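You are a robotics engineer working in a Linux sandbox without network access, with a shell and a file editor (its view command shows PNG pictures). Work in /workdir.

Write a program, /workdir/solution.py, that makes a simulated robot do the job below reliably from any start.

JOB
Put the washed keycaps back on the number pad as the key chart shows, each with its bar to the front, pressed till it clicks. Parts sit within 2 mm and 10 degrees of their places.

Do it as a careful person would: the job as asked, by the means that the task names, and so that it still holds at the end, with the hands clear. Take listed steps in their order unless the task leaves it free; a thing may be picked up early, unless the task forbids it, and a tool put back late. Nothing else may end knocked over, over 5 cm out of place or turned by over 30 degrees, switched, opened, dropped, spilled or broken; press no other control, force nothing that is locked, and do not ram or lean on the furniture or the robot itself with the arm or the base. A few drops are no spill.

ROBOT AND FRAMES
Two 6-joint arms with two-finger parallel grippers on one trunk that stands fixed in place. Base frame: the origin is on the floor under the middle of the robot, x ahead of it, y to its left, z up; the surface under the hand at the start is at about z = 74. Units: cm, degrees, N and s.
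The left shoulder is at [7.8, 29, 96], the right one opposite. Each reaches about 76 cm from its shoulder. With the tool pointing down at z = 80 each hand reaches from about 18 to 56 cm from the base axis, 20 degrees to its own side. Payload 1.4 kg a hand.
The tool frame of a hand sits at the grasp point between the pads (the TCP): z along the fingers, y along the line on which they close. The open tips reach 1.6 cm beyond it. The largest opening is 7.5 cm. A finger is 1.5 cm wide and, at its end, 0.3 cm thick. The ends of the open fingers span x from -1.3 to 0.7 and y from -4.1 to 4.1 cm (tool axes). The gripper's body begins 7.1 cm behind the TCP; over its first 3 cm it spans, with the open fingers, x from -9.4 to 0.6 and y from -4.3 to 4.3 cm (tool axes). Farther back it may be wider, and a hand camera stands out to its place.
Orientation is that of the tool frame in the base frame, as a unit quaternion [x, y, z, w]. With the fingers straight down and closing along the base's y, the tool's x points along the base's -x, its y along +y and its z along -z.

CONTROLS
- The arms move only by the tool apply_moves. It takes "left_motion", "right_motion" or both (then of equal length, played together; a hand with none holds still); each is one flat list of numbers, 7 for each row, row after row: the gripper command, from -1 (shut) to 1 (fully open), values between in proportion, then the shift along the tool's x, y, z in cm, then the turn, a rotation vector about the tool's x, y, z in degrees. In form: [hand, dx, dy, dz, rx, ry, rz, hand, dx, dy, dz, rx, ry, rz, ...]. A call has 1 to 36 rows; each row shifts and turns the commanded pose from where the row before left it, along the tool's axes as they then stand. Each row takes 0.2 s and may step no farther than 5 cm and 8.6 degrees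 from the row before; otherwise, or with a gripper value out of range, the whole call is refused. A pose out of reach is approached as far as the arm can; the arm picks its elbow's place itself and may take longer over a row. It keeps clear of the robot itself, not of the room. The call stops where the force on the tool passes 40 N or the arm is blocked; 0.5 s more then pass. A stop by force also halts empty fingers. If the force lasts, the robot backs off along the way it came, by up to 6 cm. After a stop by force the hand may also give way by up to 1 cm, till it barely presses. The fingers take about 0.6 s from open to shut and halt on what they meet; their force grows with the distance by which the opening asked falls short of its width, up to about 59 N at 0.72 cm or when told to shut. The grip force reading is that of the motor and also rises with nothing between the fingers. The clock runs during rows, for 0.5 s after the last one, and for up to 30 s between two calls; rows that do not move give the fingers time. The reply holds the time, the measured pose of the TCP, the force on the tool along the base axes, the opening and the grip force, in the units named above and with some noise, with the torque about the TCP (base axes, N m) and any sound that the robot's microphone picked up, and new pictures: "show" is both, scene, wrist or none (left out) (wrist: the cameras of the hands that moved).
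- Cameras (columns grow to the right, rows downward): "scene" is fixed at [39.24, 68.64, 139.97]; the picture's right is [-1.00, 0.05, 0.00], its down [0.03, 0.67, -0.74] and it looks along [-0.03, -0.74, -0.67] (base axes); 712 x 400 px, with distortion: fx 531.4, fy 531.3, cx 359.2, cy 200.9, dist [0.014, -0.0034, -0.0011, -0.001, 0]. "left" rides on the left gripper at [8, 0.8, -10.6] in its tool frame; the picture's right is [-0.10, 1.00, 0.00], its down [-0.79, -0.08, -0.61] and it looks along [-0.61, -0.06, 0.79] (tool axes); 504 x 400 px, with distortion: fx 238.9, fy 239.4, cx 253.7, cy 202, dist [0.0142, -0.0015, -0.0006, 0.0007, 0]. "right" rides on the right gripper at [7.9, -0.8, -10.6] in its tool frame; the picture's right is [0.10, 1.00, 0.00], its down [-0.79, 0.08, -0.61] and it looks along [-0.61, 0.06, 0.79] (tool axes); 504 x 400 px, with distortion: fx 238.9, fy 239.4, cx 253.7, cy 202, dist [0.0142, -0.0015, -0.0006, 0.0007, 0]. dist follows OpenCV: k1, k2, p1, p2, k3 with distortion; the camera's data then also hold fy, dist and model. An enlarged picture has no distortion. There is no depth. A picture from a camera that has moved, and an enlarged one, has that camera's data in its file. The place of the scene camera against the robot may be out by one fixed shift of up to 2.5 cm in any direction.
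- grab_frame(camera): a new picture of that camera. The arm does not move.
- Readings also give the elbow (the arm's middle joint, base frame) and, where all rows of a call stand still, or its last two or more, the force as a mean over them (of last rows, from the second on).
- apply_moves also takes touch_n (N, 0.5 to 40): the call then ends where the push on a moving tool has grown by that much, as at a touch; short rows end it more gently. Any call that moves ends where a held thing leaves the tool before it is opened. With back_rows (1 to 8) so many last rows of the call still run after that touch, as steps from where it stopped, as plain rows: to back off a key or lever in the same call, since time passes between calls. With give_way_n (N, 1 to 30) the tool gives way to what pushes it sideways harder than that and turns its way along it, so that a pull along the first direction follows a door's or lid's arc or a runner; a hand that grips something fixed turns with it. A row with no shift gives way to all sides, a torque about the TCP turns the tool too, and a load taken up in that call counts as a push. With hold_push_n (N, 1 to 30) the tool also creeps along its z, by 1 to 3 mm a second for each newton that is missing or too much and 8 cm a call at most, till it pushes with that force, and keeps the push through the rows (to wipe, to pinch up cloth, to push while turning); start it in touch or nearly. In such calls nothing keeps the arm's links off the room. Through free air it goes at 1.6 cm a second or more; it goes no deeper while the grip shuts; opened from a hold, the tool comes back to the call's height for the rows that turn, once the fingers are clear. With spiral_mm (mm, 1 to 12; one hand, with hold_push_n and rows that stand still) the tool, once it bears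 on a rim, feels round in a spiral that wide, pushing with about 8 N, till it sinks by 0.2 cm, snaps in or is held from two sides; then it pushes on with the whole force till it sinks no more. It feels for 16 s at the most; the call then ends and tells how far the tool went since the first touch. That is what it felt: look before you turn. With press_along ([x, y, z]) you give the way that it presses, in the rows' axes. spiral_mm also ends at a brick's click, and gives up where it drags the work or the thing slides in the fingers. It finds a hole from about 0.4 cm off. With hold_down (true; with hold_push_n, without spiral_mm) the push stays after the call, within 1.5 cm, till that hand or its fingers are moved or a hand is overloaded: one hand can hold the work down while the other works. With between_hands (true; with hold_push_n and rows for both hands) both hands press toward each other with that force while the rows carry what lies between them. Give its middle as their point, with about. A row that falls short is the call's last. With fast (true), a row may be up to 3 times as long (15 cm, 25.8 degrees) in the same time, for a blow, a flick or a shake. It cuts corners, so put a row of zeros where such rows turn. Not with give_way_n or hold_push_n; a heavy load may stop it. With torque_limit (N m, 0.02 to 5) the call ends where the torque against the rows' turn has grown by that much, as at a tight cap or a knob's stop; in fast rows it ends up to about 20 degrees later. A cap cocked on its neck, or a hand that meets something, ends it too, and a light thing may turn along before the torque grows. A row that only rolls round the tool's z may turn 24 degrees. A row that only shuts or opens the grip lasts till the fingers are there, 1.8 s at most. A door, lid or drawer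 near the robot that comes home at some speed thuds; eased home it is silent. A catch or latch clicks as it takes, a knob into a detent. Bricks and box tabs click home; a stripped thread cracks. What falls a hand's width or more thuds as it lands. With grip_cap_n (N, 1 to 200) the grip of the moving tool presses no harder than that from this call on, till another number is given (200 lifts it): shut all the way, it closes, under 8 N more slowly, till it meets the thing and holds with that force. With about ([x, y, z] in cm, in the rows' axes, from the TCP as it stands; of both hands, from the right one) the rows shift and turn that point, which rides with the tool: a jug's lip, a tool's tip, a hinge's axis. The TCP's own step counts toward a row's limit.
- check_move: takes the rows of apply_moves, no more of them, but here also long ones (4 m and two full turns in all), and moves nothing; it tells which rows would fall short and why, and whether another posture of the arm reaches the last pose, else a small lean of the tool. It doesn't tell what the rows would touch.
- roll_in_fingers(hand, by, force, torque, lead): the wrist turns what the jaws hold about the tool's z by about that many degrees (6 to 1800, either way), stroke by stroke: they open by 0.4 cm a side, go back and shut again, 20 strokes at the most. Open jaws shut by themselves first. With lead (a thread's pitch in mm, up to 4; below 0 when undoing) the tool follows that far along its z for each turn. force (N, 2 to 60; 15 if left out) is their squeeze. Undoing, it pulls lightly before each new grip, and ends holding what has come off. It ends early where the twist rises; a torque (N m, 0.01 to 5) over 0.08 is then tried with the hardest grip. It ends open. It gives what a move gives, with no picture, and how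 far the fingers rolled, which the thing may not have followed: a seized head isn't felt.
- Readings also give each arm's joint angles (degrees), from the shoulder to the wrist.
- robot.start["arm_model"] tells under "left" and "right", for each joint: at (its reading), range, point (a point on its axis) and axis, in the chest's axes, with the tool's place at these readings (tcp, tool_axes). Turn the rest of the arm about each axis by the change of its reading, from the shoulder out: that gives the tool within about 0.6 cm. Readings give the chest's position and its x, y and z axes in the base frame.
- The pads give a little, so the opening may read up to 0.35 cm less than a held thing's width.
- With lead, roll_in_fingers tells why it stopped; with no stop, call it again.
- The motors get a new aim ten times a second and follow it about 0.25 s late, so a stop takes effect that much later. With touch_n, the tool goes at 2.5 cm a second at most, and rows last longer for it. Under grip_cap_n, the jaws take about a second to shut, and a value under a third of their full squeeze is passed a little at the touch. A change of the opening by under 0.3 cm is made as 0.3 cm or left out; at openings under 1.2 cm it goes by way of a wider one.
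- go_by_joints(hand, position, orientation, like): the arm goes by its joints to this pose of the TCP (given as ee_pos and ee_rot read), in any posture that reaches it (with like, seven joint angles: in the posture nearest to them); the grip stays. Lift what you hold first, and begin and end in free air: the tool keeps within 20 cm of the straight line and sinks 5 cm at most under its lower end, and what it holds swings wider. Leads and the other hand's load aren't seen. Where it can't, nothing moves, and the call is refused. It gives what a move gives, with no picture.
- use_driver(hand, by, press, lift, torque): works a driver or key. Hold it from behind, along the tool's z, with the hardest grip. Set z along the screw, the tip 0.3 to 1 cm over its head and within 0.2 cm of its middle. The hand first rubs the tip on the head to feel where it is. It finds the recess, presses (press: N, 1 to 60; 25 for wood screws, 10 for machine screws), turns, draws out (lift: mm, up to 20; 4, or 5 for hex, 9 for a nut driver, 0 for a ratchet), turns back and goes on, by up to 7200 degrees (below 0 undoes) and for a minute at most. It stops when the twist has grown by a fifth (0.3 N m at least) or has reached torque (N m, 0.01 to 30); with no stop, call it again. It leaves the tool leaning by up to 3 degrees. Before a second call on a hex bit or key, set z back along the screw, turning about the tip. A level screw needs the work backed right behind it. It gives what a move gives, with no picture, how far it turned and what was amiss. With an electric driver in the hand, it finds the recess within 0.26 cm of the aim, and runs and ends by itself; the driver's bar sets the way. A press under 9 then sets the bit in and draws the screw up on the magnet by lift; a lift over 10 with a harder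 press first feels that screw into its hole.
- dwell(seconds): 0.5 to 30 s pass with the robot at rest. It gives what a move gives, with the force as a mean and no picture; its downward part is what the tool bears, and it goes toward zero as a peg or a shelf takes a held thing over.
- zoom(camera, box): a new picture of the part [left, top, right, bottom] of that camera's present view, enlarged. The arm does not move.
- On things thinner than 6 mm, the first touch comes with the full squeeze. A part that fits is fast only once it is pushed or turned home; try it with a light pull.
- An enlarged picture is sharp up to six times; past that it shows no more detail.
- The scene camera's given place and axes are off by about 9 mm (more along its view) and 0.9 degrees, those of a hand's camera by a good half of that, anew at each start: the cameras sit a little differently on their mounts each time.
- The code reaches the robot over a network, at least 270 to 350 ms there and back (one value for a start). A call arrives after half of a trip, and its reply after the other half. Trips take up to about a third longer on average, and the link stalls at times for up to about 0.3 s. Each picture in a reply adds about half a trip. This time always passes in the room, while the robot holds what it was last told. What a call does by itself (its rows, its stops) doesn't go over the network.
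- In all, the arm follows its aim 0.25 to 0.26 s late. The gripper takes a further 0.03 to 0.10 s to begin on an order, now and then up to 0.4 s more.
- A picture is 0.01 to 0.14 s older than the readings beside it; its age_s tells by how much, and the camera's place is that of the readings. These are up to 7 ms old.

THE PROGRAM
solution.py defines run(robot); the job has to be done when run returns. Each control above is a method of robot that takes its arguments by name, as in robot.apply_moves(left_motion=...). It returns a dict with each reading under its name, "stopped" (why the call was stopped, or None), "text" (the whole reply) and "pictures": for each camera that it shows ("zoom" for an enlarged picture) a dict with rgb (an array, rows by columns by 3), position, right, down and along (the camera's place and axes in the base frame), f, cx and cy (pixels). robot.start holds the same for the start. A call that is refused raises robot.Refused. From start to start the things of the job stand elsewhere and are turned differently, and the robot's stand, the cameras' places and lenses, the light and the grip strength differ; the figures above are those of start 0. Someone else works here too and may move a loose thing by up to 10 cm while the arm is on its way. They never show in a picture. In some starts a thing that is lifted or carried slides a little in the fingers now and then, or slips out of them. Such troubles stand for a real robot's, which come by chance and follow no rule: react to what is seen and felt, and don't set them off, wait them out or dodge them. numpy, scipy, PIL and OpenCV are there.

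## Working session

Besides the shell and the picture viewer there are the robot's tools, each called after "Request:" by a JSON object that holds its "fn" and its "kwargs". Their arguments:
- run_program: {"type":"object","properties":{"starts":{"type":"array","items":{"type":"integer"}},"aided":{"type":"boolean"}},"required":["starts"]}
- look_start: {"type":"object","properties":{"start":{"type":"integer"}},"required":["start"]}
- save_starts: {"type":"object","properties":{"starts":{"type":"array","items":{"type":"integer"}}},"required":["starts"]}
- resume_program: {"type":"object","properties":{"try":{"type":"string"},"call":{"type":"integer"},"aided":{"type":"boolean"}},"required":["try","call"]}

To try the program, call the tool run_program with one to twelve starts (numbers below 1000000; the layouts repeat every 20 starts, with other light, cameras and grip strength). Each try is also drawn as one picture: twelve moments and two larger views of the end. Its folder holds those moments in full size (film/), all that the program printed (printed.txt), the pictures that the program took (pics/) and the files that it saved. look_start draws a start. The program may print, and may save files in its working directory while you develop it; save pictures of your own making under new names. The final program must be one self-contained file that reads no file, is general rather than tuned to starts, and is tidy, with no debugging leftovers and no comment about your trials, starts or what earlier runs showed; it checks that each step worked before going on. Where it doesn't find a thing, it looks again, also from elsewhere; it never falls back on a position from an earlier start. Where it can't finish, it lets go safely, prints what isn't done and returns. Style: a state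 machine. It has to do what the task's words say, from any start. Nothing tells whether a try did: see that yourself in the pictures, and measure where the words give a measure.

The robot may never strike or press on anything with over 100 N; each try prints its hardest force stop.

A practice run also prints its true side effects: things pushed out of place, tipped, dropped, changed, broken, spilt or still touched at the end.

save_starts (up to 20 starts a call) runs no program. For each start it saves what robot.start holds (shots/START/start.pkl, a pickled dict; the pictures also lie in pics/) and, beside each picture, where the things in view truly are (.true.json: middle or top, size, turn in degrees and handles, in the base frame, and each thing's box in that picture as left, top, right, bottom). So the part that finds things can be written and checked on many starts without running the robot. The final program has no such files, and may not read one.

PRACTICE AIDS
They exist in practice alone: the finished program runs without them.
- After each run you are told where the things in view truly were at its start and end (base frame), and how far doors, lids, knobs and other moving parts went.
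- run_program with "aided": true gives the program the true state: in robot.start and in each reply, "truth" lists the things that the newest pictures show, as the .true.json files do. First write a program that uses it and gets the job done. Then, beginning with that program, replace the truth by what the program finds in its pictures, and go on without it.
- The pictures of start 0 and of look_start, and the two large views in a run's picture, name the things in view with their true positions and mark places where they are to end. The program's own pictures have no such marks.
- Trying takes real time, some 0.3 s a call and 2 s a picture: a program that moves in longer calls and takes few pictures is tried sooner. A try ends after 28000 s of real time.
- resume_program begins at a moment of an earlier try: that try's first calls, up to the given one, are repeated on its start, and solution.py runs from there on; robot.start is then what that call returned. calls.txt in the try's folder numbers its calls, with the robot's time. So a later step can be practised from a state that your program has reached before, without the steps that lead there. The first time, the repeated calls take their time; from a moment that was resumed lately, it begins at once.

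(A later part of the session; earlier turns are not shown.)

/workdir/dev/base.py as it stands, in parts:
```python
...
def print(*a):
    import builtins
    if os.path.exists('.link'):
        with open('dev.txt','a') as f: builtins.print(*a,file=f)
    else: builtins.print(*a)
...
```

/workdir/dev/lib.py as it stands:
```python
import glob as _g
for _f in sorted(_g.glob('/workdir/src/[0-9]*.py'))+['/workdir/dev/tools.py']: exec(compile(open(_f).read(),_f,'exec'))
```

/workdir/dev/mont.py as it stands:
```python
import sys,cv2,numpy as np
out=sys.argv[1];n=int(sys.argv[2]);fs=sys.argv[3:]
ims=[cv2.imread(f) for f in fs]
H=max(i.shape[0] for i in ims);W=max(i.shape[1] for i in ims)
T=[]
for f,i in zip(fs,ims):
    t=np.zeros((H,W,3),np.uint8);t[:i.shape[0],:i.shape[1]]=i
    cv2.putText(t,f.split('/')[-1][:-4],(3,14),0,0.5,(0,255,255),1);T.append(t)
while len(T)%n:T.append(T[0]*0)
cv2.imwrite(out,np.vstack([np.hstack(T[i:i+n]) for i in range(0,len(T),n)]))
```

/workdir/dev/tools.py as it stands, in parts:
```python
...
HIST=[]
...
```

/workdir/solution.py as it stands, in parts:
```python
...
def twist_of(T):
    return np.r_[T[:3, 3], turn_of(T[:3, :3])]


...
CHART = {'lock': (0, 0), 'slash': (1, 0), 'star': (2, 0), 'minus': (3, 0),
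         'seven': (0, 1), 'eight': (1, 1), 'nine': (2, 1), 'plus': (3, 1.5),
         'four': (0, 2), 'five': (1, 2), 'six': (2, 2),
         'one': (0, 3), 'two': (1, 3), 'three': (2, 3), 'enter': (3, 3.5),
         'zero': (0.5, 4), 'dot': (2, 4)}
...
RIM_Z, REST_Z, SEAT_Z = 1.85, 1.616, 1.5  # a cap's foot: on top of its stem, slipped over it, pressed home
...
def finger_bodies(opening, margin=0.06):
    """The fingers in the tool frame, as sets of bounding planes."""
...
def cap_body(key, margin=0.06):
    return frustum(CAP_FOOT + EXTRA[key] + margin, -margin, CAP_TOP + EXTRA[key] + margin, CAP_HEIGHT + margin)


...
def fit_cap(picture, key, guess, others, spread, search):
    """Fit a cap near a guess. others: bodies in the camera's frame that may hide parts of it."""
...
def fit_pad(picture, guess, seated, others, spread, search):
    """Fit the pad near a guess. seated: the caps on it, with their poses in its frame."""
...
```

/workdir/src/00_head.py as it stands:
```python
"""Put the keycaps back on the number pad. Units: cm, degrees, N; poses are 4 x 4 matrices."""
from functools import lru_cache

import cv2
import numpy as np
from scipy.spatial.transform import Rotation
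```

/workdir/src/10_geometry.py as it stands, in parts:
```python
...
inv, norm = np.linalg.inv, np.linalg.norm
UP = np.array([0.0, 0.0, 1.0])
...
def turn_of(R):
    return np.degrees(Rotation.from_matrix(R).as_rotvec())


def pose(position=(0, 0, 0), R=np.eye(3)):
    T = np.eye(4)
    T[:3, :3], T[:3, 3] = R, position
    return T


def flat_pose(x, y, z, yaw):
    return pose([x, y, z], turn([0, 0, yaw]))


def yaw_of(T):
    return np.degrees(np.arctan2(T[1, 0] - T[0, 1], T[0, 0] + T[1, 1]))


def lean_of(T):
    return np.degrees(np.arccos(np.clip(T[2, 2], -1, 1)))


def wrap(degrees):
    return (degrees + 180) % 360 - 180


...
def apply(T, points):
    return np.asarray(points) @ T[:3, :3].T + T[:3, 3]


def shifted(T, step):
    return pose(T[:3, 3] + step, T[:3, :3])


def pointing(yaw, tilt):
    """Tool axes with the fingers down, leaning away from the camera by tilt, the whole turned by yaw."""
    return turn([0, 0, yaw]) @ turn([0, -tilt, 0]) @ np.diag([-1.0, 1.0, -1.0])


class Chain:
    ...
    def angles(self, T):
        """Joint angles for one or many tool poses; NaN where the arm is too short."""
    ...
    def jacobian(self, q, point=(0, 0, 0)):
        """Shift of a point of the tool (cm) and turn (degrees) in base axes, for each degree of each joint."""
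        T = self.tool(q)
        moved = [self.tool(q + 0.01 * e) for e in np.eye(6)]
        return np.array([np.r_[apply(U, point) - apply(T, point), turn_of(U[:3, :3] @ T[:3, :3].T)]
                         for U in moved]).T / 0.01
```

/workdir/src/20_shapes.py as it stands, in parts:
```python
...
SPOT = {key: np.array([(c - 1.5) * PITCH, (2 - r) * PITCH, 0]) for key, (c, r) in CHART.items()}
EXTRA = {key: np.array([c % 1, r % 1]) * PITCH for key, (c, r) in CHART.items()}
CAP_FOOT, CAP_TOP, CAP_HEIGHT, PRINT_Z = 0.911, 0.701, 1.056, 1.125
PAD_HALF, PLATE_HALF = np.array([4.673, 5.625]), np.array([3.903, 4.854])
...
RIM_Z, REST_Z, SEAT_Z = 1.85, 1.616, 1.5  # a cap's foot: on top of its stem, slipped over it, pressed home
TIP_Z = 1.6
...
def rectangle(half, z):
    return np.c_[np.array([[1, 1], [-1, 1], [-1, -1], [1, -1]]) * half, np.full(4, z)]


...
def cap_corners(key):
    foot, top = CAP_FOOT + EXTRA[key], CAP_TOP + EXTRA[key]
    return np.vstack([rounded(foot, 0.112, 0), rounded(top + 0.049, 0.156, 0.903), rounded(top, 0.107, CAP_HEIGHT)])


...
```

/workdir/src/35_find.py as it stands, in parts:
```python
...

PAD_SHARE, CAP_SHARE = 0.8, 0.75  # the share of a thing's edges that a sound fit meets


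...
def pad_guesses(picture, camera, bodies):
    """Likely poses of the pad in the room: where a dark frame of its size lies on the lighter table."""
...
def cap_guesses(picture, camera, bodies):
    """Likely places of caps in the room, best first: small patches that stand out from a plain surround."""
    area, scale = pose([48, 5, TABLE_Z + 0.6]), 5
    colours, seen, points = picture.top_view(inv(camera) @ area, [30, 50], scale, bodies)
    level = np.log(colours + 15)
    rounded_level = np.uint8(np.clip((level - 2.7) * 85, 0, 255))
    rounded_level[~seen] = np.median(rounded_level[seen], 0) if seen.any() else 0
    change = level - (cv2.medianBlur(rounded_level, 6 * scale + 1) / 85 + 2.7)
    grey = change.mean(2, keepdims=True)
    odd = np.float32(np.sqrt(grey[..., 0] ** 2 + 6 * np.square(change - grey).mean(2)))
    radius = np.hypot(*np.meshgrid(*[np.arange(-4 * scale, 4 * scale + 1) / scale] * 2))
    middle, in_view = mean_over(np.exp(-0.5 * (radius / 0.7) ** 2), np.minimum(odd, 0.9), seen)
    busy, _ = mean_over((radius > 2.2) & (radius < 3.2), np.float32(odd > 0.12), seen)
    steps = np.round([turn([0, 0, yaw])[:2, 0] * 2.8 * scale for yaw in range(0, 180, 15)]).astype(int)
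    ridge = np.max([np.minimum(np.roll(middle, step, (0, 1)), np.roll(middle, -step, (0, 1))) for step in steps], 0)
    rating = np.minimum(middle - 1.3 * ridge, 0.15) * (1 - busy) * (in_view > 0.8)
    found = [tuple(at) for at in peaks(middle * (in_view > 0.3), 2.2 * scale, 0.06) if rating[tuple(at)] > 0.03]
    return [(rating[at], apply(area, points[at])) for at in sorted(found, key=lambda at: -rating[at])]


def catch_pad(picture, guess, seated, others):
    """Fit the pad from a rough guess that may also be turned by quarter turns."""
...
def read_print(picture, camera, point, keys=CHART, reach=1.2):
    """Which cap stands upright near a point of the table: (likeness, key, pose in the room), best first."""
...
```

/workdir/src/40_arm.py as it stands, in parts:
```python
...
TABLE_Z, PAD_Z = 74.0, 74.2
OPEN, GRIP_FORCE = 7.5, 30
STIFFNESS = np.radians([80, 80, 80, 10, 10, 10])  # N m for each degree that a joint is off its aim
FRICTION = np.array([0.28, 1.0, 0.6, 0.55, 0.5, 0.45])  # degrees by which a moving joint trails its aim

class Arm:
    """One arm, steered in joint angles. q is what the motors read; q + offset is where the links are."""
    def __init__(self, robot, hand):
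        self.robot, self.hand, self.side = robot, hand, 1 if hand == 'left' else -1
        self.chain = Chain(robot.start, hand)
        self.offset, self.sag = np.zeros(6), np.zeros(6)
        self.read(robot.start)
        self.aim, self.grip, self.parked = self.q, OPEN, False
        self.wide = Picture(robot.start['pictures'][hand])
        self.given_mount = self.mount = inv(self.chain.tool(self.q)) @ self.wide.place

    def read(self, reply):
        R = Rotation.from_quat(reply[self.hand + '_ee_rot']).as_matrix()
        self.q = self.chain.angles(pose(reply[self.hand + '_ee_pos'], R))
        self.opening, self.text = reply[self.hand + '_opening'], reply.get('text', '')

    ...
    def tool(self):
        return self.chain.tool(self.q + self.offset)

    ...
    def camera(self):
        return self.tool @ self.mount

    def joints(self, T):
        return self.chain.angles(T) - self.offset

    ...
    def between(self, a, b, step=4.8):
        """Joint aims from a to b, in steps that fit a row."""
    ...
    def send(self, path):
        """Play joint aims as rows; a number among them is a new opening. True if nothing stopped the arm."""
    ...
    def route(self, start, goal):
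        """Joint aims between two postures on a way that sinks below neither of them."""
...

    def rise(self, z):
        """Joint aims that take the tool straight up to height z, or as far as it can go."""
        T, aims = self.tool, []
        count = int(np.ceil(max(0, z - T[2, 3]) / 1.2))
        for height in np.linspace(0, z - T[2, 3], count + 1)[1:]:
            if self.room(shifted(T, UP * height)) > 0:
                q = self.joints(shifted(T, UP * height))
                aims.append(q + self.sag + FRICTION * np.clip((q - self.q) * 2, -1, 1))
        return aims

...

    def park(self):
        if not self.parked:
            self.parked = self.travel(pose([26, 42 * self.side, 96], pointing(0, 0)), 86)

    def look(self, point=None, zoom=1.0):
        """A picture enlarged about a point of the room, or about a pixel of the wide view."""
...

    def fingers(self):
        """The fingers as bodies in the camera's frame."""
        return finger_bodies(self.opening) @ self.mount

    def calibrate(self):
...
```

View /workdir/v/m.png

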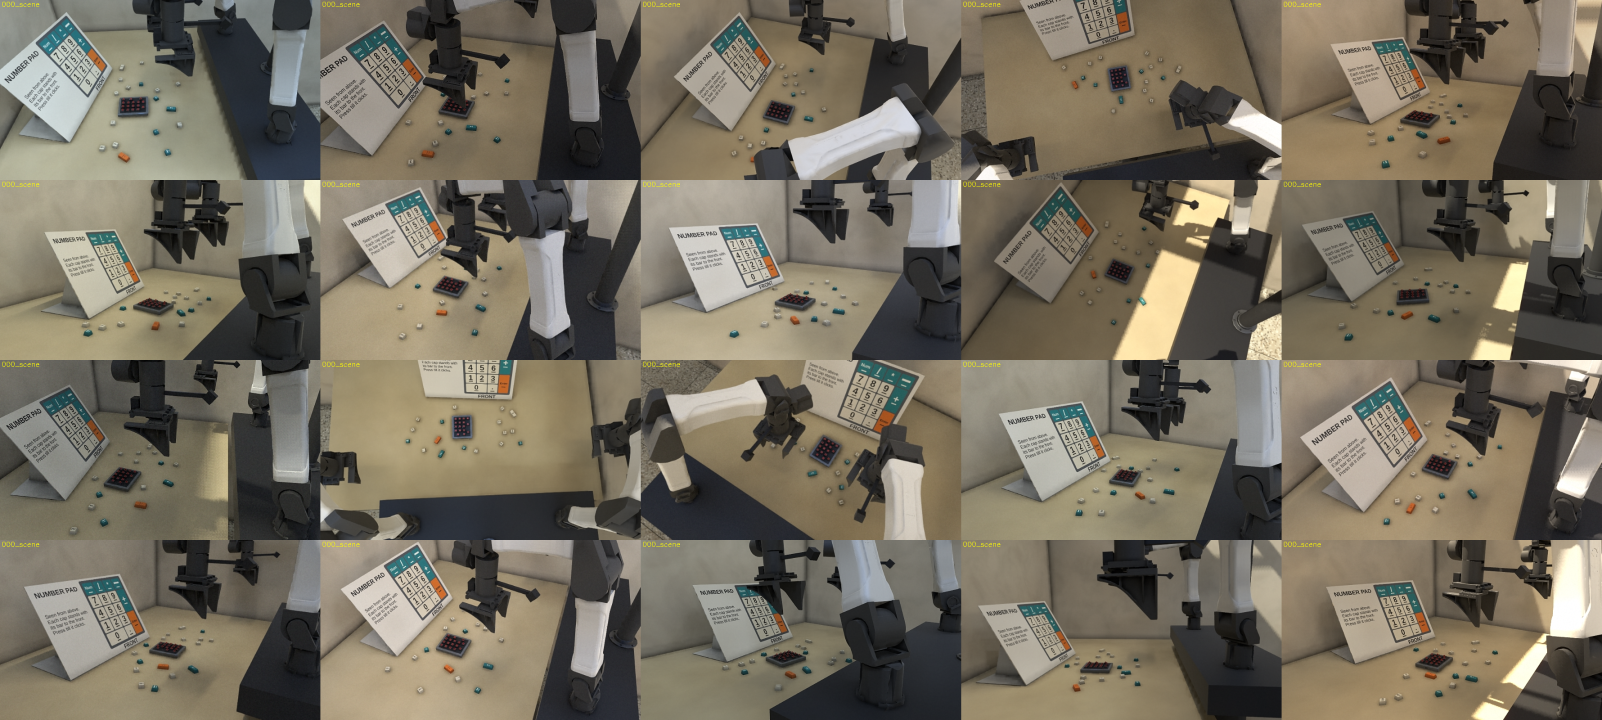

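```bash
cd /workdir; python3 - <<'E'
s=open('src/40_arm.py').read()
s=s.replace("        self.offset, self.sag = np.zeros(6), np.zeros(6)\n","        self.offset, self.lag = np.zeros(6), np.array([-FRICTION, FRICTION])\n")
old=s[s.index("    def rise(self"):s.index("    def park(self")]
new='''    def lead(self, way):
        """How far the aim has to lie beyond the joints' goal when they move this way."""
        share = np.clip(0.5 + way, 0, 1)
        return self.lag[0] * (1 - share) + self.lag[1] * share

    def rise(self, z):
        """Joint aims that take the tool straight up to height z, or as far as it can go."""
        T = self.tool
        count = int(np.ceil(max(0, z - T[2, 3] - 0.1) / 1.2))
        poses = [shifted(T, UP * height) for height in np.linspace(0, z - T[2, 3], count + 1)[1:]]
        return [q + self.lead(q - self.q) for q in (self.joints(U) for U in poses if self.room(U) > 0)]

    def travel(self, T, z, before=()):
        """Go up to height z at least, over, and down to the tool pose T."""
        goal = self.joints(T)
        above = shifted(T, UP * max(0, z - T[2, 3]))
        up = self.rise(z)
        path = up + self.route(up[-1] if up else self.aim, self.joints(above) if self.room(above) > 0 else goal)
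        self.parked = False
        return self.send([*before, *path, goal + self.lead(goal - ([self.q] + path)[-2])])

    def pushing(self, q, force):
        """How far the aims have to lie beyond the joints for the fingertips to press straight down."""
        J = self.chain.jacobian(q + self.offset, [0, 0, TIP_Z])
        return FLEX * np.degrees(J[2] * -force / 100) / STIFFNESS

    def land(self, T, height, force=0):
        """Come straight down to T from that height, all joints' play taken up first, and bear on it lightly."""
        steps = np.array([self.joints(shifted(T, UP * h)) for h in np.linspace(height, 0, int(height / 0.45) + 2)])
        slope = (steps[-1] - steps[-2]) * (len(steps) - 1) / height
        way = np.where(slope > 0.1, 1, -1)
        back, lead = steps[0] - 0.4 * way + self.lead(-way), self.lead(way)
        path = self.rise(T[2, 3] + height - 0.4) + [back, back, *(steps + lead)]
        path += [path[-1] + self.pushing(steps[-1], force) * part for part in ((0.5, 1, 1) if force else (0,))]
        if not self.send(path):
            return False
        log('    landed', self.q - steps[-1], way)  # dev
        if not force:
            self.lag[(way + 1) // 2, range(6)] += 0.5 * np.clip(steps[-1] - self.q, -0.4, 0.4)
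        return True

    def press(self, q, force):
        """Press straight down from the posture q. True if it clicked."""
        extra = self.pushing(q, force)
        aim = q + extra + self.lead(extra)
        self.send(self.between(self.aim, aim, 2.0) + [aim])
        return 'snap' in self.text

'''
s=s.replace(old,new).replace("FRICTION = np","FLEX = 1.1  # the links bend too\nFRICTION = np")
open('src/40_arm.py','w').write(s)
E
cat > src/50_belief.py <<'E'


# ---------------------------------------------------------------- what is known

class Belief:
    """Where the things are, with a Kalman filter over both arms' joint offsets and the pad's x, y and yaw."""

    def __init__(self, arms):
        self.arms, self.postures = arms, {arm: arm.q for arm in arms}
        self.pad = flat_pose(50, 5, PAD_Z, 0)
        self.loose = {}  # poses in the room
        self.seated = {}  # poses in the pad's frame
        self.cov = np.diag(np.square([1.5, 3, 4, 4, 2, 2] * 2 + [20, 20, 180]))
        for arm in arms:
            q = arm.chain.angles(pose([45, 10 * arm.side, 85], pointing(0, 10)))
            self.update(arm, arm.chain.jacobian(q)[:3], np.zeros((3, 3)), np.zeros(3), 0.7 ** 2 * np.eye(3))

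    def update(self, arm, by_joints, by_pad, miss, noise):
        first = 6 * self.arms.index(arm)
        own = np.arange(first, first + 6)
        self.cov[own, own] += 0.08 ** 2 + (0.004 * norm(arm.q - self.postures[arm])) ** 2
        self.postures[arm] = arm.q
        H = np.c_[np.zeros((len(miss), 12)), by_pad]
        H[:, own] = by_joints
        gain = self.cov @ H.T @ inv(H @ self.cov @ H.T + noise)
        step = gain @ miss
        self.cov = self.cov - gain @ H @ self.cov
        for k, each in enumerate(self.arms):
            each.offset = each.offset + step[6 * k:6 * k + 6]
        self.pad = flat_pose(*self.pad[:2, 3] + step[12:14], PAD_Z, yaw_of(self.pad) + step[14])

    def compare(self, arm, T, cov, expected):
        """Joint Jacobian, miss and noise, in base axes, of a thing fitted at T in the arm's camera."""
        seen = arm.camera @ T
        axes = np.kron(np.eye(2), seen[:3, :3])
        miss = np.r_[expected[:3, 3] - seen[:3, 3], turn_of(expected[:3, :3] @ seen[:3, :3].T)]
        noise = 4 * axes @ cov @ axes.T + np.diag(np.square([0.08, 0.08, 0.08, 0.4, 0.4, 0.4]))
        return arm.chain.jacobian(arm.q + arm.offset, (arm.mount @ T)[:3, 3]), miss, noise

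    def saw_pad(self, arm, T, cov, moved=False):
        """Take in a fit of the pad. Gives its pose as this arm now sees it."""
        if moved:
            seen = arm.camera @ T
            self.pad = flat_pose(*seen[:2, 3], PAD_Z, yaw_of(seen))
        own = np.arange(12, 15)
        self.cov[own, own] += np.square([20, 20, 90] if moved else [0.05, 0.05, 0.4])
        J, miss, noise = self.compare(arm, T, cov, self.pad)
        self.update(arm, J, -np.eye(6)[:, [0, 1, 5]], miss, noise)
        log('    pad miss', miss, 'offset', arm.offset)  # dev
        return arm.camera @ T

    def saw_cap(self, arm, key, T, cov):
        """Take in a fit of a cap that stands on the table. Gives its pose as this arm now sees it."""
        seen = arm.camera @ T
        J, miss, noise = self.compare(arm, T, cov, flat_pose(*seen[:2, 3], TABLE_Z, yaw_of(seen)))
        self.update(arm, J[2:5], np.zeros((3, 3)), miss[2:5], noise[2:5, 2:5] + np.diag([0.01, 2, 2]))
        seen = arm.camera @ T
        self.loose[key] = flat_pose(*seen[:2, 3], TABLE_Z, yaw_of(seen))
        log('    cap', key, seen[:3, 3], round(yaw_of(seen)), 'miss', miss[2:5])  # dev
        return flat_pose(*seen[:3, 3], yaw_of(seen))

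    def seat(self, key, z=REST_Z, pad=None):
        """The level pose of a cap over its switch."""
        pad = self.pad if pad is None else pad
        return flat_pose(*apply(pad, SPOT[key] + UP * z), yaw_of(pad))

    def clearance(self, points, but=None):
        """How far the nearest of the points (... by n by 3) stays from the pad and the loose caps."""
        boxes = [(self.pad, np.r_[PAD_HALF, SEAT_Z + PRINT_Z])]
        boxes += [(T, np.r_[CAP_FOOT + EXTRA[key], PRINT_Z]) for key, T in self.loose.items() if key != but]
        return np.min([(np.abs(apply(inv(T), points)) - half).max(-1).min(-1) for T, half in boxes], 0)
E
cat > src/60_plan.py <<'E'


# ---------------------------------------------------------------- choosing a grasp

GRIP_HEIGHT = 0.58  # of the fingertips over a cap's foot: low enough to hold, high enough to fit between keys
GRIP_MARGIN, HOVER = 1.6, 2.2
TILTS = np.arange(-25, 46, 5)
MAX_SEATING_TILT, MIN_ROOM = 30, 8
LENS = np.vstack([rectangle([1.6, 2.4], z) for z in (-12.2, -9)]) + [8, 0, 0]

# reach: the tool's pose over the cap as it lies; hold: the cap's pose in the tool; goal: the tool's pose to set it down.
Plan = namedtuple('Plan', 'arm reach hold width goal', defaults=[None])


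def fingers_at(point, yaw, tilt, lowest=0.6):
    """The tool pose whose lowest fingertip corner is level with the point; lowest: how far that corner is centred."""
    R = pointing(yaw, tilt)
    middle = R @ [0.54 * lowest * np.clip(tilt / 25, -1, 1), 0, 1.55]
    corner = R @ [0.54 * np.sign(tilt), 0, 1.55]
    return pose(point - np.r_[middle[:2], corner[2]], R)


def hand_points(opening):
    """Points on the outside of the open fingers and of the camera, in the tool frame."""
    rows = [[x, side * (opening / 2 + y + 0.25 * (TIP_Z - z)), z] for z in (1.55, 0.5, -0.5) for side in (1, -1)
            for x in (0.6, 0, -0.54 - 0.9 * (TIP_Z - z)) for y in (0, 0.3)]
    return np.vstack([rows, LENS])


def strain(arm, poses):
    """The cost of working at these tool poses and just above them; infinite beyond the arm's reach."""
    above = poses.copy()
    above[..., 2, 3] += HOVER + 0.8
    room = np.minimum(arm.room(poses), arm.room(above))
    return np.where(room < MIN_ROOM, np.inf, np.maximum(0, 32 - room))


def grasps(belief, key):
    """All ways to take a loose cap by two sides: (cost, tilt, plan). A skewed cap squares up as the fingers shut."""
    cap = belief.loose[key]
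    corners = apply(cap, cap_corners(key))
    point = np.r_[apply(cap, UP * CAP_HEIGHT / 2)[:2], corners[:, 2].min() + GRIP_HEIGHT]
    options = []
    for axis, sign in product(range(2), (1, -1)):
        across, width = cap[:3, axis] * sign, 2 * (CAP_FOOT + EXTRA[key][axis])
        if abs(across[2]) > 0.3:
            continue
        yaw = np.degrees(np.arctan2(-across[0], across[1]))
        for skew in (0, 12, -12, 24, -24):
            poses = np.array([fingers_at(point, yaw + skew, tilt) for tilt in TILTS])
            points = hand_points(width + GRIP_MARGIN)
            free = belief.clearance(np.array([apply(T, points) for T in poses]), key)
            for arm in belief.arms:
                costs = strain(arm, poses) + abs(skew) + 80 * np.maximum(0, 0.5 - free) + 2 * width
                options += [(cost, tilt, Plan(arm, inv(cap) @ T, inv(fingers_at(point, yaw, tilt)) @ cap, width))
                            for cost, tilt, T in zip(costs, TILTS, poses) if np.isfinite(cost)]
    return options


def plan_seating(belief, key, options):
    """The best of the grasps with which the cap can go straight onto its switch, or None."""
    best = 70, None
    for cost, tilt, plan in options if lean_of(belief.loose[key]) < 20 else []:
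        if -10 <= tilt <= MAX_SEATING_TILT:
            cost += strain(plan.arm, belief.seat(key) @ inv(plan.hold)) + abs(tilt - 3) + 3 * plan.arm.parked
            best = min(best, (cost, plan), key=lambda option: option[0])
    log('  seating cost', round(float(best[0]), 1))  # dev
    return best[1]


def free_spots(belief, key):
    """A few roomy places on the table that both arms reach well."""
    grid = np.array([[x, y, TABLE_Z] for x in np.arange(30, 44.0) for y in np.arange(-16, 17.0)])
    free = belief.clearance(grid[:, None] + UP * 0.1, key)
    spots = []
    for side in (-7, 0, 7):
        cost = 4 * np.maximum(0, 4.5 - free) ** 2 + 0.5 * norm(grid[:, :2] - [36, side], axis=1)
        spots.append(grid[cost.argmin()])
    return spots


def work_left(belief, R):
    """How far from being seated a cap is that is let go with these axes (... by 3 by 3)."""
    lean = np.degrees(np.arccos(np.clip(R[..., 2, 2], -1, 1)))
    yaw = np.degrees(np.arctan2(R[..., 1, 0] - R[..., 0, 1], R[..., 0, 0] + R[..., 1, 1]))
    upright = np.abs(wrap(yaw - yaw_of(belief.pad))) / 3 + 2 * lean
    on_side = 250 + 60 * np.abs(R[..., 1, 2]) + np.abs(lean - 100)
    return np.where(lean < 45, upright, np.where(lean < 122, on_side, 600))


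def plan_regrasp(belief, key, options):
    """The best way to set the cap down nearer, better turned or more upright, or None."""
    turns = list(product(range(-180, 180, 15), TILTS))
    goals = np.array([fingers_at(spot + UP * GRIP_HEIGHT, *each) for spot in free_spots(belief, key) for each in turns])
    free = belief.clearance(np.einsum('gij,nj->gni', goals[:, :3, :3], LENS) + goals[:, None, :3, 3], key)
    effort = {arm: strain(arm, goals) + 80 * np.maximum(0, 0.5 - free) for arm in belief.arms}
    best = np.inf, None
    for cost, tilt, plan in options:
        costs = cost + abs(tilt) / 4 + effort[plan.arm] + work_left(belief, goals[:, :3, :3] @ plan.hold[:3, :3])
        best = min(best, (costs.min(), plan._replace(goal=goals[costs.argmin()])), key=lambda option: option[0])
    log('  regrasp cost', round(float(best[0]), 1))  # dev
    return best[1]
E
sed -i 's/^from functools import lru_cache/from collections import Counter, namedtuple\nfrom enum import Enum, auto\nfrom functools import lru_cache\nfrom itertools import product/' src/00_head.py
cat > dev/t_plan.py <<'E'
exec(open('/workdir/dev/lib.py').read())
import json
def truths(s):
    th={}
    for f in glob.glob(f'/workdir/shots/{s%20}/pics/*.true.json'):
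        for t in json.load(open(f))['things']: th[t['name'].split()[0]]=t
    return th
log=lambda *a:None
class R:pass
for s in range(20):
    r=R();r.start=pickle.load(open(f'/workdir/shots/{s}/start.pkl','rb'));A=[Arm(r,h) for h in('left','right')];b=Belief(A);th=truths(s)
    p=th.pop('number');b.pad=flat_pose(*p['centre'][:2],PAD_Z,p['yaw'])
    b.loose={k:flat_pose(*t['centre'][:2],74,t['yaw']) for k,t in th.items()}
    out=[];t=time.time()
    for k in sorted(th,key=lambda k:-b.seat(k)[0,3]):
        txt=k+':'
        for n in range(4):
            o=grasps(b,k);pl=plan_seating(b,k,o)
            if pl is None: pl=plan_regrasp(b,k,o)
            if pl is None: txt+='NONE';break
            T=b.loose[k]@pl.reach;tilt=np.degrees(np.arcsin(-T[2,0]));sk=np.degrees(norm(Rotation.from_matrix((pl.reach@pl.hold)[:3,:3]).as_rotvec()))
            txt+=f"{pl.arm.hand[0]}{tilt:.0f}"+(f"s{sk:.0f}" if sk>1 else '')
            if pl.goal is None:break
            C=pl.goal@pl.hold;b.loose[k]=flat_pose(*C[:2,3],74,yaw_of(C));txt+='>'
        del b.loose[k];out.append(txt)
    print(s,p['centre'][:2],p['yaw'],' '.join(out),round(time.time()-t,1))
E
python3 dev/t_plan.py
```

```text
0 [48.5, 5.0] -90.0 lock:l15 slash:l25 star:l15 minus:l20 seven:l25 eight:l15 nine:l15 plus:l15 four:l15 five:r25 six:l5 one:r25 two:r20 three:l5 enter:l5 0.7
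1 [48.5, 10.0] -90.0 lock:l25 slash:l15 star:l10 minus:l15 seven:l5 eight:l5 nine:l5 plus:l5 four:l25 five:r25>l5 six:r30 one:l5 two:r30 three:l5 enter:l5 0.7
2 [48.5, 0.0] -90.0 lock:l30 slash:r25 star:l25 minus:l30 seven:l15 eight:l15 nine:r15 plus:r10 four:l10 five:r15 six:r15 one:r15 two:r10 three:l15 enter:l15 0.7
3 [49.1, -2.7] -171.0 lock:r5 seven:r-5 four:l30 one:r30s12 slash:r5 eight:l30 five:r30>r-0 two:r15 star:r30 nine:r-0 six:r10 three:l15 minus:l25 plus:r5 enter:r5 0.7
4 [48.5, 15.0] -90.0 lock:l5 slash:l5 star:l5 minus:l5 seven:l5 eight:l5 nine:l5 plus:l5 four:l5 five:l5 six:l5 one:l5 two:l30 three:l5 enter:l5 0.7
5 [48.8, 13.6] 95.0 enter:l-0 one:l30>l5 two:l5 three:l5 four:l15 five:r30>l5 six:l5 plus:l5 seven:l5 eight:l-0 nine:l-0 lock:l20 slash:r30s12 star:l5 minus:l5 0.8
6 [53.5, 15.0] -90.0 lock:l-5s12 slash:l30 star:l30 minus:l20 seven:l5 eight:l15 nine:l15 plus:l-0 four:l30 five:l20 six:l15 one:l30s12 two:r45>l5 three:l45>l5 enter:l5 0.7
7 [50.3, 4.2] 173.0 one:r45>l20 four:l30 seven:l20 lock:r25 two:l25 five:r30 eight:l20 slash:r20 three:l20 six:r30s12 nine:l10 star:l30s24 enter:l5 plus:l5 minus:l10 0.7
8 [48.5, 0.0] -90.0 lock:r35>l20 slash:r25 star:r20 minus:r20 seven:l15 eight:l15 nine:r20 plus:r10 four:l10 five:r30 six:r25 one:r15 two:r10 three:l10 enter:l15 0.7
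9 [52.8, 4.1] 5.0 enter:l30 plus:l25 minus:l-0 three:l-0>l25 six:r30 nine:l20 star:l15 two:r30 five:r30>l15 eight:l15 slash:l25 one:r30>l15 four:l10 seven:l10 lock:r45s12>l5 1.0
10 [48.5, 5.0] -90.0 lock:l20 slash:r30 star:l15 minus:l20 seven:l5 eight:l10 nine:l15 plus:l15 four:l15 five:r25 six:r20 one:r25 two:r20 three:l15 enter:l5 0.6
11 [53.5, 15.0] -90.0 lock:l25 slash:l25 star:l20 minus:l20 seven:l10 eight:l30 nine:l-0 plus:l-0 four:l25 five:r35>l5 six:l5 one:l30s12 two:r45>l5 three:l30 enter:l5 0.7
12 [48.5, 10.0] -90.0 lock:l5 slash:l15 star:l-0 minus:l-0 seven:l5 eight:l5 nine:l5 plus:l5 four:l-0 five:l25 six:r30 one:l5 two:l25 three:l5 enter:l5 0.7
13 [48.5, 0.0] -90.0 lock:l20 slash:r25 star:l25 minus:l30 seven:r25 eight:l15 nine:r15 plus:r10 four:l10 five:r15 six:r15 one:r15 two:r10 three:l10 enter:l15 0.7
14 [48.5, 0.0] -90.0 lock:r30 slash:r30 star:l30 minus:r20 seven:l15 eight:l25 nine:r15 plus:r10 four:l10 five:r15 six:r15 one:r20 two:r10 three:l10 enter:l15 0.6
15 [48.5, 5.0] -90.0 lock:l30 slash:l30 star:l-0 minus:l20 seven:l5 eight:l10 nine:l15 plus:l15 four:l5 five:r45s12>l5 six:l5 one:r25 two:r20 three:l5 enter:l5 0.8
16 [48.5, -5.0] -90.0 lock:r20 slash:r15 star:r15 minus:r30 seven:r15 eight:l25 nine:r10 plus:r5 four:r40>r10 five:r5 six:r5 one:r5 two:r5 three:l20 enter:l35>r5 0.8
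17 [54.0, 16.0] -60.0 minus:l25 star:l20 slash:l15 plus:l15 nine:l15s12 lock:l20 eight:l40>l10 six:l10 seven:l5 five:l45s12>l5 enter:l10 three:l30 four:l20 two:r40>l5 one:l15 0.9
18 [53.9, 7.1] 174.0 one:r45>l20 four:l35>l25 seven:l30 lock:l25s24 two:r-0>l15 five:l30s12 eight:l20 slash:r30s12 three:l15 six:r15>l15 nine:l20 star:l25 enter:l5 plus:l10 minus:l15 1.0
19 [48.5, 10.0] -90.0 lock:l5 slash:l30 star:l10 minus:l15 seven:l-0 eight:l5 nine:l25 plus:l5 four:l20 five:l30s12 six:l5 one:l30s12 two:r30 three:l5 enter:l5 0.7
```

```bash
cd /workdir; python3 - <<'E'
s=open('src/40_arm.py').read()
s=s.replace('''    def fingers(self):
        """The fingers as bodies in the camera's frame."""
        return finger_bodies(self.opening) @ self.mount
''','''    def fingers(self, margin=0.06):
        """The gripper as bodies in the camera's frame."""
        return finger_bodies(self.opening, margin) @ self.mount
''')
open('src/40_arm.py','w').write(s)
s=open('src/35_find.py').read()
s=s.replace("return [(rating[at], apply(area, points[at])) for at in","return [apply(area, points[at]) for at in")
s=s.replace("PAD_SHARE, CAP_SHARE = 0.8, 0.75  # the share of a thing's edges that a sound fit meets\n","PAD_SHARE, CAP_SHARE = 0.8, 0.7  # the share of a thing's edges that a sound fit meets\nLIKENESS = 0.8  # the correlation that a print reaches with its own template\n")
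open('src/35_find.py','w').write(s)
E
cat >> src/60_plan.py <<'E'


def plan_view(arms, point, distance):
    """An arm and a tool pose from which a point of the table shows in the free upper part of the picture."""
    turns = list(product(range(-30, 31, 10), TILTS))
    best = np.inf, None, None
    for arm in arms:
        ahead = apply(arm.mount, distance * np.array([0, -0.42, 0.91]))
        poses = np.array([pose(point - pointing(*each) @ ahead, pointing(*each)) for each in turns])
        costs = (strain(arm, poses) + np.abs(turns) @ [0.3, 0.5] + 3 * np.maximum(0, poses[:, 0, 3] - 52)
                 + 4 * arm.parked - 0.3 * point[1] * arm.side)
        best = min(best, (costs.min(), arm, poses[costs.argmin()]), key=lambda option: option[0])
    return best[1:]
E
cat > src/70_job.py <<'E'


# ---------------------------------------------------------------- the job

CARRY_Z = PAD_Z + RIM_Z + HOVER + GRIP_HEIGHT + TIP_Z
PRESS_FORCES = (14, 20, 25, 29)


class State(Enum):
    CALIBRATE = auto()
    FIND_PAD = auto()
    SEARCH = auto()
    CHOOSE = auto()
    APPROACH = auto()
    GRASP = auto()
    CARRY = auto()
    INSERT = auto()
    PRESS = auto()
    SET_DOWN = auto()
    RELEASE = auto()
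    INSPECT = auto()
    DONE = auto()


class Job:
    def __init__(self, robot):
        self.arms = [Arm(robot, hand) for hand in ('left', 'right')]
        self.belief = Belief(self.arms)
        self.arm = self.arms[0]
        self.key = self.plan = self.target = self.hold = None
        self.views, self.clicked, self.tries = [], set(), Counter()
        self.press_force = PRESS_FORCES[0]

    def run(self):
        state = State.CALIBRATE
        while state is not State.DONE:
            dev_state(self, state)  # dev
            state = getattr(self, state.name.lower())()
        for arm in self.arms:
            arm.park()

    # ---- helpers

    def use(self, arm):
        for other in self.arms:
            if other is not arm:
                other.park()
        self.arm = arm
        return arm

    def again(self, what, limit):
        """Count one more try of something; False once there have been too many."""
        self.tries[what, self.key] += 1
        return self.tries[what, self.key] <= limit

    def unplaced(self):
        return [key for key in CHART if key not in self.belief.seated]

    def missing(self):
        return [key for key in self.unplaced() if key not in self.belief.loose]

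    def view(self, point, distance, arms=None):
        arm, T = plan_view(arms or self.arms, np.r_[point[:2], TABLE_Z], distance)
        if arm:
            self.use(arm).travel(T, CARRY_Z, [OPEN] if self.hold is None else [])
        return arm

    def hidden(self, margin=0.06):
        """What the hand hides of the picture, a held cap included."""
        held = [] if self.hold is None else [cap_body(self.key, 0.15) @ inv(self.hold) @ self.arm.mount]
        return np.array([*self.arm.fingers(margin), *held])

    def spot_pad(self):
        """Look for the pad anywhere in view."""
        arm, belief = self.arm, self.belief
        for guess in pad_guesses(arm.look(), arm.camera, self.hidden(0.25))[:2]:
            guess = inv(arm.camera) @ guess
            picture = arm.look(apply(arm.camera, guess[:3, 3]), np.clip(guess[2, 3] / 11, 1, 3))
            T, share, cov = catch_pad(picture, guess, belief.seated, self.hidden())
            log('  spot_pad', (arm.camera @ T)[:3, 3], round(yaw_of(arm.camera @ T)), round(share, 2))  # dev
            if share > PAD_SHARE and lean_of(arm.camera @ T) < 10:
                moved = norm((arm.camera @ T - belief.pad)[:2, 3]) > 3 or abs(wrap(yaw_of(arm.camera @ T) - yaw_of(belief.pad))) > 8
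                belief.saw_pad(arm, T, cov, moved or not self.arms[1].parked and False)
                return True
        return False

    def spot_cap(self, point, reach=1.2):
        """Look closely at a point of the table. Gives the name and pose of the cap that stands there."""
        arm = self.arm
        point = np.r_[point[:2], TABLE_Z + 0.6]
        picture = arm.look(point, np.clip(norm(point - arm.camera[:3, 3]) / 4, 3, 6))
        (likeness, key, guess), *rest = read_print(picture, arm.camera, point, reach=reach)
        log('  read', key, round(float(likeness), 2), rest[0][1], round(float(rest[0][0]), 2))  # dev
        if likeness > LIKENESS and key in self.unplaced():
            T, share, cov = fit_cap(picture, key, inv(arm.camera) @ guess, arm.fingers(), [1, 1, 1, 3, 3, 8], 0)
            if share > CAP_SHARE:
                return key, self.belief.saw_cap(arm, key, T, cov)
            log('  POOR cap fit', share)  # dev
        return None, None

    def scan(self):
        """Read the caps in view that are not yet known."""
        arm, blanks = self.arm, 0
        for point in cap_guesses(arm.look(), arm.camera, arm.fingers(0.25)):
            if self.missing() and blanks < 2 and self.belief.clearance(point[None]) > 0.8:
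                blanks += self.spot_cap(point)[0] is None

    def see_held(self, zoom):
        """Fit the held cap and the pad in one picture. Gives the pad's pose as the arm sees it, or None."""
        arm, belief = self.arm, self.belief
        cap = (arm.tool @ self.hold)[:3, 3]
        toward = apply(belief.pad, UP * 2) - cap
        picture = arm.look(cap + toward * min(0.5, 1.6 / norm(toward)), zoom)
        U, share, _ = fit_cap(picture, self.key, inv(arm.mount) @ self.hold, arm.fingers(), [0.4, 0.4, 0.4, 8, 8, 5], 0.5)
        log('  held', twist_of(inv(self.plan.hold) @ arm.mount @ U), round(share, 2), arm.opening)  # dev
        if share > CAP_SHARE:
            self.hold = arm.mount @ U
        guess = inv(arm.camera) @ belief.pad
        for search, depth in ((0.6, 0), (1.5, 0), (1.5, 0.7), (1.5, -0.7)):
            T, share, cov = fit_pad(picture, shifted(guess, UP * depth), belief.seated, self.hidden(), [1, 1, 1, 2, 2, 3], search)
            log('  pad', round(share, 2))  # dev
            if share > PAD_SHARE:
                return belief.saw_pad(arm, T, cov)
        return None

    # ---- states

    def calibrate(self):
        for arm in self.arms:
            arm.park()
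            arm.calibrate()
        return State.FIND_PAD

    def find_pad(self):
        for arm in self.arms:
            self.view(self.belief.pad[:3, 3], 29, [arm])
            if not self.spot_pad():
                return State.DONE
            self.scan()
        y = self.belief.pad[1, 3]
        self.views = [(37, y - 12), (58, y - 16), (37, y + 14), (57, y + 20), (47, y + 26), (46, y - 24), (64, y), (32, y)]
        return State.SEARCH

    def search(self):
        if not self.missing() or not self.views:
            return State.CHOOSE
        if self.view(self.views.pop(0), 29):
            self.scan()
        return State.SEARCH

    def choose(self):
        belief = self.belief
        keys = [key for key in belief.loose if self.tries['pick', key] < 4]
        if not keys:
            return State.INSPECT
        self.key = max(keys, key=lambda key: belief.seat(key)[0, 3] - 0.1 * belief.seat(key)[1, 3])
        self.again('pick', 4)
        options = grasps(belief, self.key)
        self.plan = plan_seating(belief, self.key, options) or plan_regrasp(belief, self.key, options)
        return State.APPROACH if self.plan else State.CHOOSE

    def approach(self):
        plan, cap = self.plan, self.belief.loose[self.key]
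        log('  plan', plan.arm.hand, 'tilt', round(np.degrees(np.arcsin(-(cap @ plan.reach)[2, 0]))), 'regrasp' * (plan.goal is not None))  # dev
        self.use(plan.arm).travel(shifted(cap @ plan.reach, UP * HOVER), CARRY_Z, [plan.width + GRIP_MARGIN])
        key, self.target = self.spot_cap(cap[:3, 3], 1.5)
        if key != self.key:
            del self.belief.loose[self.key]
            return State.CHOOSE
        return State.GRASP

    def grasp(self):
        arm, plan = self.arm, self.plan
        for attempt in range(3):
            arm.land(self.target @ plan.reach, HOVER if attempt == 0 else 1.0)
            picture = arm.look(apply(self.target, UP * 0.6), 4.5)
            T, share, cov = fit_cap(picture, self.key, inv(arm.camera) @ self.target, arm.fingers(), [1, 1, 1, 3, 3, 5], 0.5)
            if share < CAP_SHARE:
                return State.CHOOSE
            self.target = self.belief.saw_cap(arm, self.key, T, cov)
            miss = apply(arm.tool, UP * TIP_Z) - apply(self.target @ plan.reach, UP * TIP_Z)
            log('  at grasp', miss, round(share, 2))  # dev
            if norm(miss[:2]) < 0.25 and abs(miss[2]) < 0.14:
                break
        arm.send([0, 0, 0, 0])
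        log('  shut', arm.opening)  # dev
        if abs(arm.opening - plan.width + 0.35) > 0.35:
            return State.RELEASE
        self.hold = plan.hold
        del self.belief.loose[self.key]
        return State.CARRY

    def carry(self):
        arm, plan = self.arm, self.plan
        goal = self.belief.seat(self.key, RIM_Z) @ inv(self.hold) if plan.goal is None else plan.goal
        arm.travel(shifted(goal, UP * HOVER), CARRY_Z)
        if 'left the tool' in arm.text or arm.opening < 1:
            return State.RELEASE
        return State.INSERT if plan.goal is None else State.SET_DOWN

    def insert(self):
        arm, belief = self.arm, self.belief
        pad, trim = self.see_held(2.7), np.zeros(3)
        for attempt in range(5):
            if pad is None:
                return State.DONE
            arm.land(shifted(belief.seat(self.key, REST_Z, pad), trim) @ inv(self.hold), 1.8, 3)
            pad = self.see_held(3.2)
            if pad is None:
                return State.DONE
            miss = twist_of(pose(-SPOT[self.key]) @ inv(pad) @ arm.tool @ self.hold)
            log('  INSERT', miss)  # dev
            if norm(miss[:2]) < 0.12 and miss[2] < 1.73:
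                return State.PRESS
            trim[:2] -= 0.6 * pad[:2, :2] @ miss[:2]
        return State.DONE

    def press(self):
        arm, posture = self.arm, self.arm.q
        for force in PRESS_FORCES:
            if force >= self.press_force and arm.press(posture, force):
                self.press_force = force
                self.clicked.add(self.key)
                break
        log('  PRESS', force, self.key in self.clicked)  # dev
        arm.send(arm.between(arm.aim, posture, 3.0) + [posture])
        self.belief.seated[self.key] = pose(SPOT[self.key] + UP * SEAT_Z)
        return State.RELEASE

    def set_down(self):
        arm, goal = self.arm, self.plan.goal
        arm.land(shifted(goal, -0.4 * UP), 1.8)
        cap = goal @ self.hold
        self.belief.loose[self.key] = flat_pose(*cap[:2, 3], TABLE_Z, yaw_of(cap))
        return State.RELEASE

    def release(self):
        arm, self.hold = self.arm, None
        opening = max(arm.opening, 1.3) + (0.5 if self.key in self.belief.seated else 1.2)
        arm.send([opening, opening, opening, *arm.rise(arm.tool[2, 3] + 2)])
        dev_release(self)  # dev
        return State.CHOOSE

    def inspect(self):
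        self.view(self.belief.pad[:3, 3], 22)
        self.spot_pad()
        return State.DONE


def run(robot):
    Job(robot).run()
E
python3 - <<'E'
s=open('/workdir/src/70_job.py').read()
s=s.replace('''                moved = norm((arm.camera @ T - belief.pad)[:2, 3]) > 3 or abs(wrap(yaw_of(arm.camera @ T) - yaw_of(belief.pad))) > 8
                belief.saw_pad(arm, T, cov, moved or not self.arms[1].parked and False)
''','''                belief.saw_pad(arm, T, cov)
''')
open('/workdir/src/70_job.py','w').write(s)
s=open('/workdir/src/50_belief.py').read()
old=s[s.index("    def saw_pad"):s.index("        log('    pad miss'")]
s=s.replace(old,'''    def saw_pad(self, arm, T, cov):
        """Take in a fit of the pad. Gives its pose as this arm now sees it."""
        own, seen = np.arange(12, 15), arm.camera @ T
        self.cov[own, own] += np.square([0.05, 0.05, 0.4])
        J, miss, noise = self.compare(arm, T, cov, self.pad)
        H = self.rows(arm, J, -np.eye(6)[:, [0, 1, 5]])
        if abs(miss[5]) > 10 or miss @ inv(H @ self.cov @ H.T + 4 * noise) @ miss > 30:
            log('    PAD MOVED', miss)  # dev
            self.pad = flat_pose(*seen[:2, 3], PAD_Z, yaw_of(seen))
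            self.cov[own, own] += np.square([20, 20, 90])
            J, miss, noise = self.compare(arm, T, cov, self.pad)
        self.update(H, miss, noise)
''')
old=s[s.index("    def update"):s.index("        gain = ")]
s=s.replace(old,'''    def rows(self, arm, by_joints, by_pad=0):
        """The filter's rows for a measurement by one arm, whose offsets drift as its posture changes."""
        own = 6 * self.arms.index(arm) + np.arange(6)
        self.cov[own, own] += 0.08 ** 2 + (0.004 * norm(arm.q - self.postures[arm])) ** 2
        self.postures[arm] = arm.q
        H = np.zeros((len(by_joints), 15))
        H[:, own], H[:, 12:] = by_joints, by_pad
        return H

    def update(self, H, miss, noise):
''')
s=s.replace("self.update(arm, arm.chain.jacobian(q)[:3], np.zeros((3, 3)), np.zeros(3),","self.update(self.rows(arm, arm.chain.jacobian(q)[:3]), np.zeros(3),")
s=s.replace("self.update(arm, J[2:5], np.zeros((3, 3)), miss[2:5],","self.update(self.rows(arm, J[2:5]), miss[2:5],")
open('/workdir/src/50_belief.py','w').write(s)
s=open('/workdir/dev/tools.py').read()
s=s[:s.index("HIST=[]")]+'''HIST=[];CALLS=[0]
def dev_move(a,r,steps):
    CALLS[0]+=1
    HIST.append(('move',a.hand,np.array([q for g,q in steps]),a.q.copy(),a.offset.copy(),{k:v for k,v in r.items() if k not in('pictures','text','truth')}))
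    extra=[l for l in r['text'].split('\\n') if not l.startswith(('left_','right_','chest','clock','left joints','right joints','truth'))]
    if extra:log('   TEXT',CALLS[0],extra)
def dev_look(a,shot):
    CALLS[0]+=1
    HIST.append(('look',a.hand,{k:v for k,v in shot.items() if k!='rgb'},a.q.copy(),a.offset.copy(),a.opening,a.mount.copy(),CALLS[0],a.camera))
def truth(r):
    return {t['name'].split()[0]:t for t in r.get('truth',[])}
def dev_state(j,state):
    b=j.belief
    HIST.append(('state',state.name,j.key,CALLS[0],b.pad.copy(),dict(b.loose),dict(b.seated),j.hold))
    log(CALLS[0],state.name,j.key,round(time.time()-T0))
def dev_release(j):
    a,b=j.arm,j.belief
    if j.key not in b.seated:return
    p=a.look(apply(b.pad,SPOT[j.key]*.7+UP*2.5),2.7)
    T,sh,cov=fit_pad(p,inv(a.camera)@b.pad,b.seated,a.fingers(),[1,1,1,2,2,3],.8)
    U,sh2,_=fit_cap(p,j.key,T@b.seated[j.key],a.fingers(),[.3,.3,.3,5,5,5],.2)
    log('  AFTER',twist_of(pose(-SPOT[j.key])@inv(T)@U),round(sh,2),round(sh2,2))
T0=time.time()
if 'Job' in globals():
  _run=run
  def run(robot):
    try:_run(robot)
    except Exception:
        import traceback;log(traceback.format_exc());raise
    finally:
        pickle.dump(({k:v for k,v in robot.start.items()},HIST),open('log.pkl','wb'));log('END',CALLS[0],round(time.time()-T0))
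'''
open('/workdir/dev/tools.py','w').write(s)
E
cat > dev/build.sh <<'E'
cd /workdir; cat src/[0-9]*.py dev/tools.py > solution.py; python3 -c "import solution"
E
bash dev/build.sh
```

```text
(no output)
```

Request:
{"fn": "run_program", "kwargs": {"starts": [24]}}

```text
start 24: the program ran to its end; ended at 15 s after 9 calls; force stops 0; side effects: none; picture: runs/017_start24/film.png
truly, at the start (base frame, cm): number pad middle [48.5, 15.0, 74.7], turned -90.0 degrees; lock keycap middle [38.1, 8.7, 74.5], turned -52.0 degrees; slash keycap middle [29.9, -6.3, 74.5], turned -79.0 degrees; star keycap middle [42.0, 27.5, 74.5], turned -43.0 degrees; minus keycap middle [53.9, 43.8, 74.5], turned -65.0 degrees; seven keycap middle [36.0, 3.3, 74.5], turned -114.0 degrees; eight keycap middle [56.0, 22.8, 74.5], turned -95.0 degrees; nine keycap middle [40.4, -3.3, 74.5], turned -83.0 degrees; plus keycap middle [32.6, 22.3, 74.5], turned -127.0 degrees; four keycap middle [49.0, 31.8, 74.5], turned -98.0 degrees; five keycap middle [44.3, 6.9, 74.5], turned -85.0 degrees; six keycap middle [48.5, 1.0, 74.5], turned -41.0 degrees; one keycap middle [49.6, 6.7, 74.5], turned -90.0 degrees; two keycap middle [53.7, -4.8, 74.5], turned -104.0 degrees; three keycap middle [54.9, 35.9, 74.5], turned -53.0 degrees; enter keycap middle [49.3, 36.4, 74.5], turned 3.0 degrees
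truly, at the end (base frame, cm): number pad middle [48.5, 15.0, 74.7], turned -90.0 degrees; lock keycap middle [38.1, 8.7, 74.5], turned -52.0 degrees; slash keycap middle [29.9, -6.3, 74.5], turned -79.0 degrees; star keycap middle [42.0, 27.5, 74.5], turned -43.0 degrees; minus keycap middle [53.9, 43.8, 74.5], turned -65.0 degrees; seven keycap middle [36.0, 3.3, 74.5], turned -114.0 degrees; eight keycap middle [56.0, 22.8, 74.5], turned -95.0 degrees; nine keycap middle [40.4, -3.3, 74.5], turned -83.0 degrees; plus keycap middle [32.6, 22.3, 74.5], turned -127.0 degrees; four keycap middle [49.0, 31.8, 74.5], turned -98.0 degrees; five keycap middle [44.3, 6.9, 74.5], turned -85.0 degrees; six keycap middle [48.5, 1.0, 74.5], turned -41.0 degrees; one keycap middle [49.6, 6.7, 74.5], turned -90.0 degrees; two keycap middle [53.7, -4.8, 74.5], turned -104.0 degrees; three keycap middle [54.9, 35.9, 74.5], turned -53.0 degrees; enter keycap middle [49.3, 36.4, 74.5], turned 3.0 degrees
```

```bash
cd /workdir; cat runs/017*/dev.txt; ls runs/017*/pics; cat runs/017*/calls.txt | cut -c1-150; python3 dev/mont.py v/m.png 3 runs/017*/pics/*zoom.png
```

```text
0 CALIBRATE None 0
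mount left [-0.31 -0.01 -0.69  0.31  0.32 -0.43] 0.9545454545454546
mount right [ 0.8  -0.11  0.11  0.26  0.78  0.18] 1.0
4 FIND_PAD None 3
  spot_pad [48.62 14.42 73.95] -89 0.57
  spot_pad [66.67  7.29 76.31] 86 0.23
END 9 11
000_left.json
000_left.png
000_right.json
000_right.png
000_scene.json
000_scene.png
002_zoom.json
002_zoom.png
004_zoom.json
004_zoom.png
007_zoom.json
007_zoom.png
008_zoom.json
008_zoom.png
009_zoom.json
009_zoom.png
1 1.9 s apply_moves
2 2.3 s zoom
3 3.9 s apply_moves
4 4.2 s zoom
5 8.3 s apply_moves
6 8.6 s zoom
7 9.8 s zoom
8 11.1 s zoom
9 15.3 s apply_moves
```

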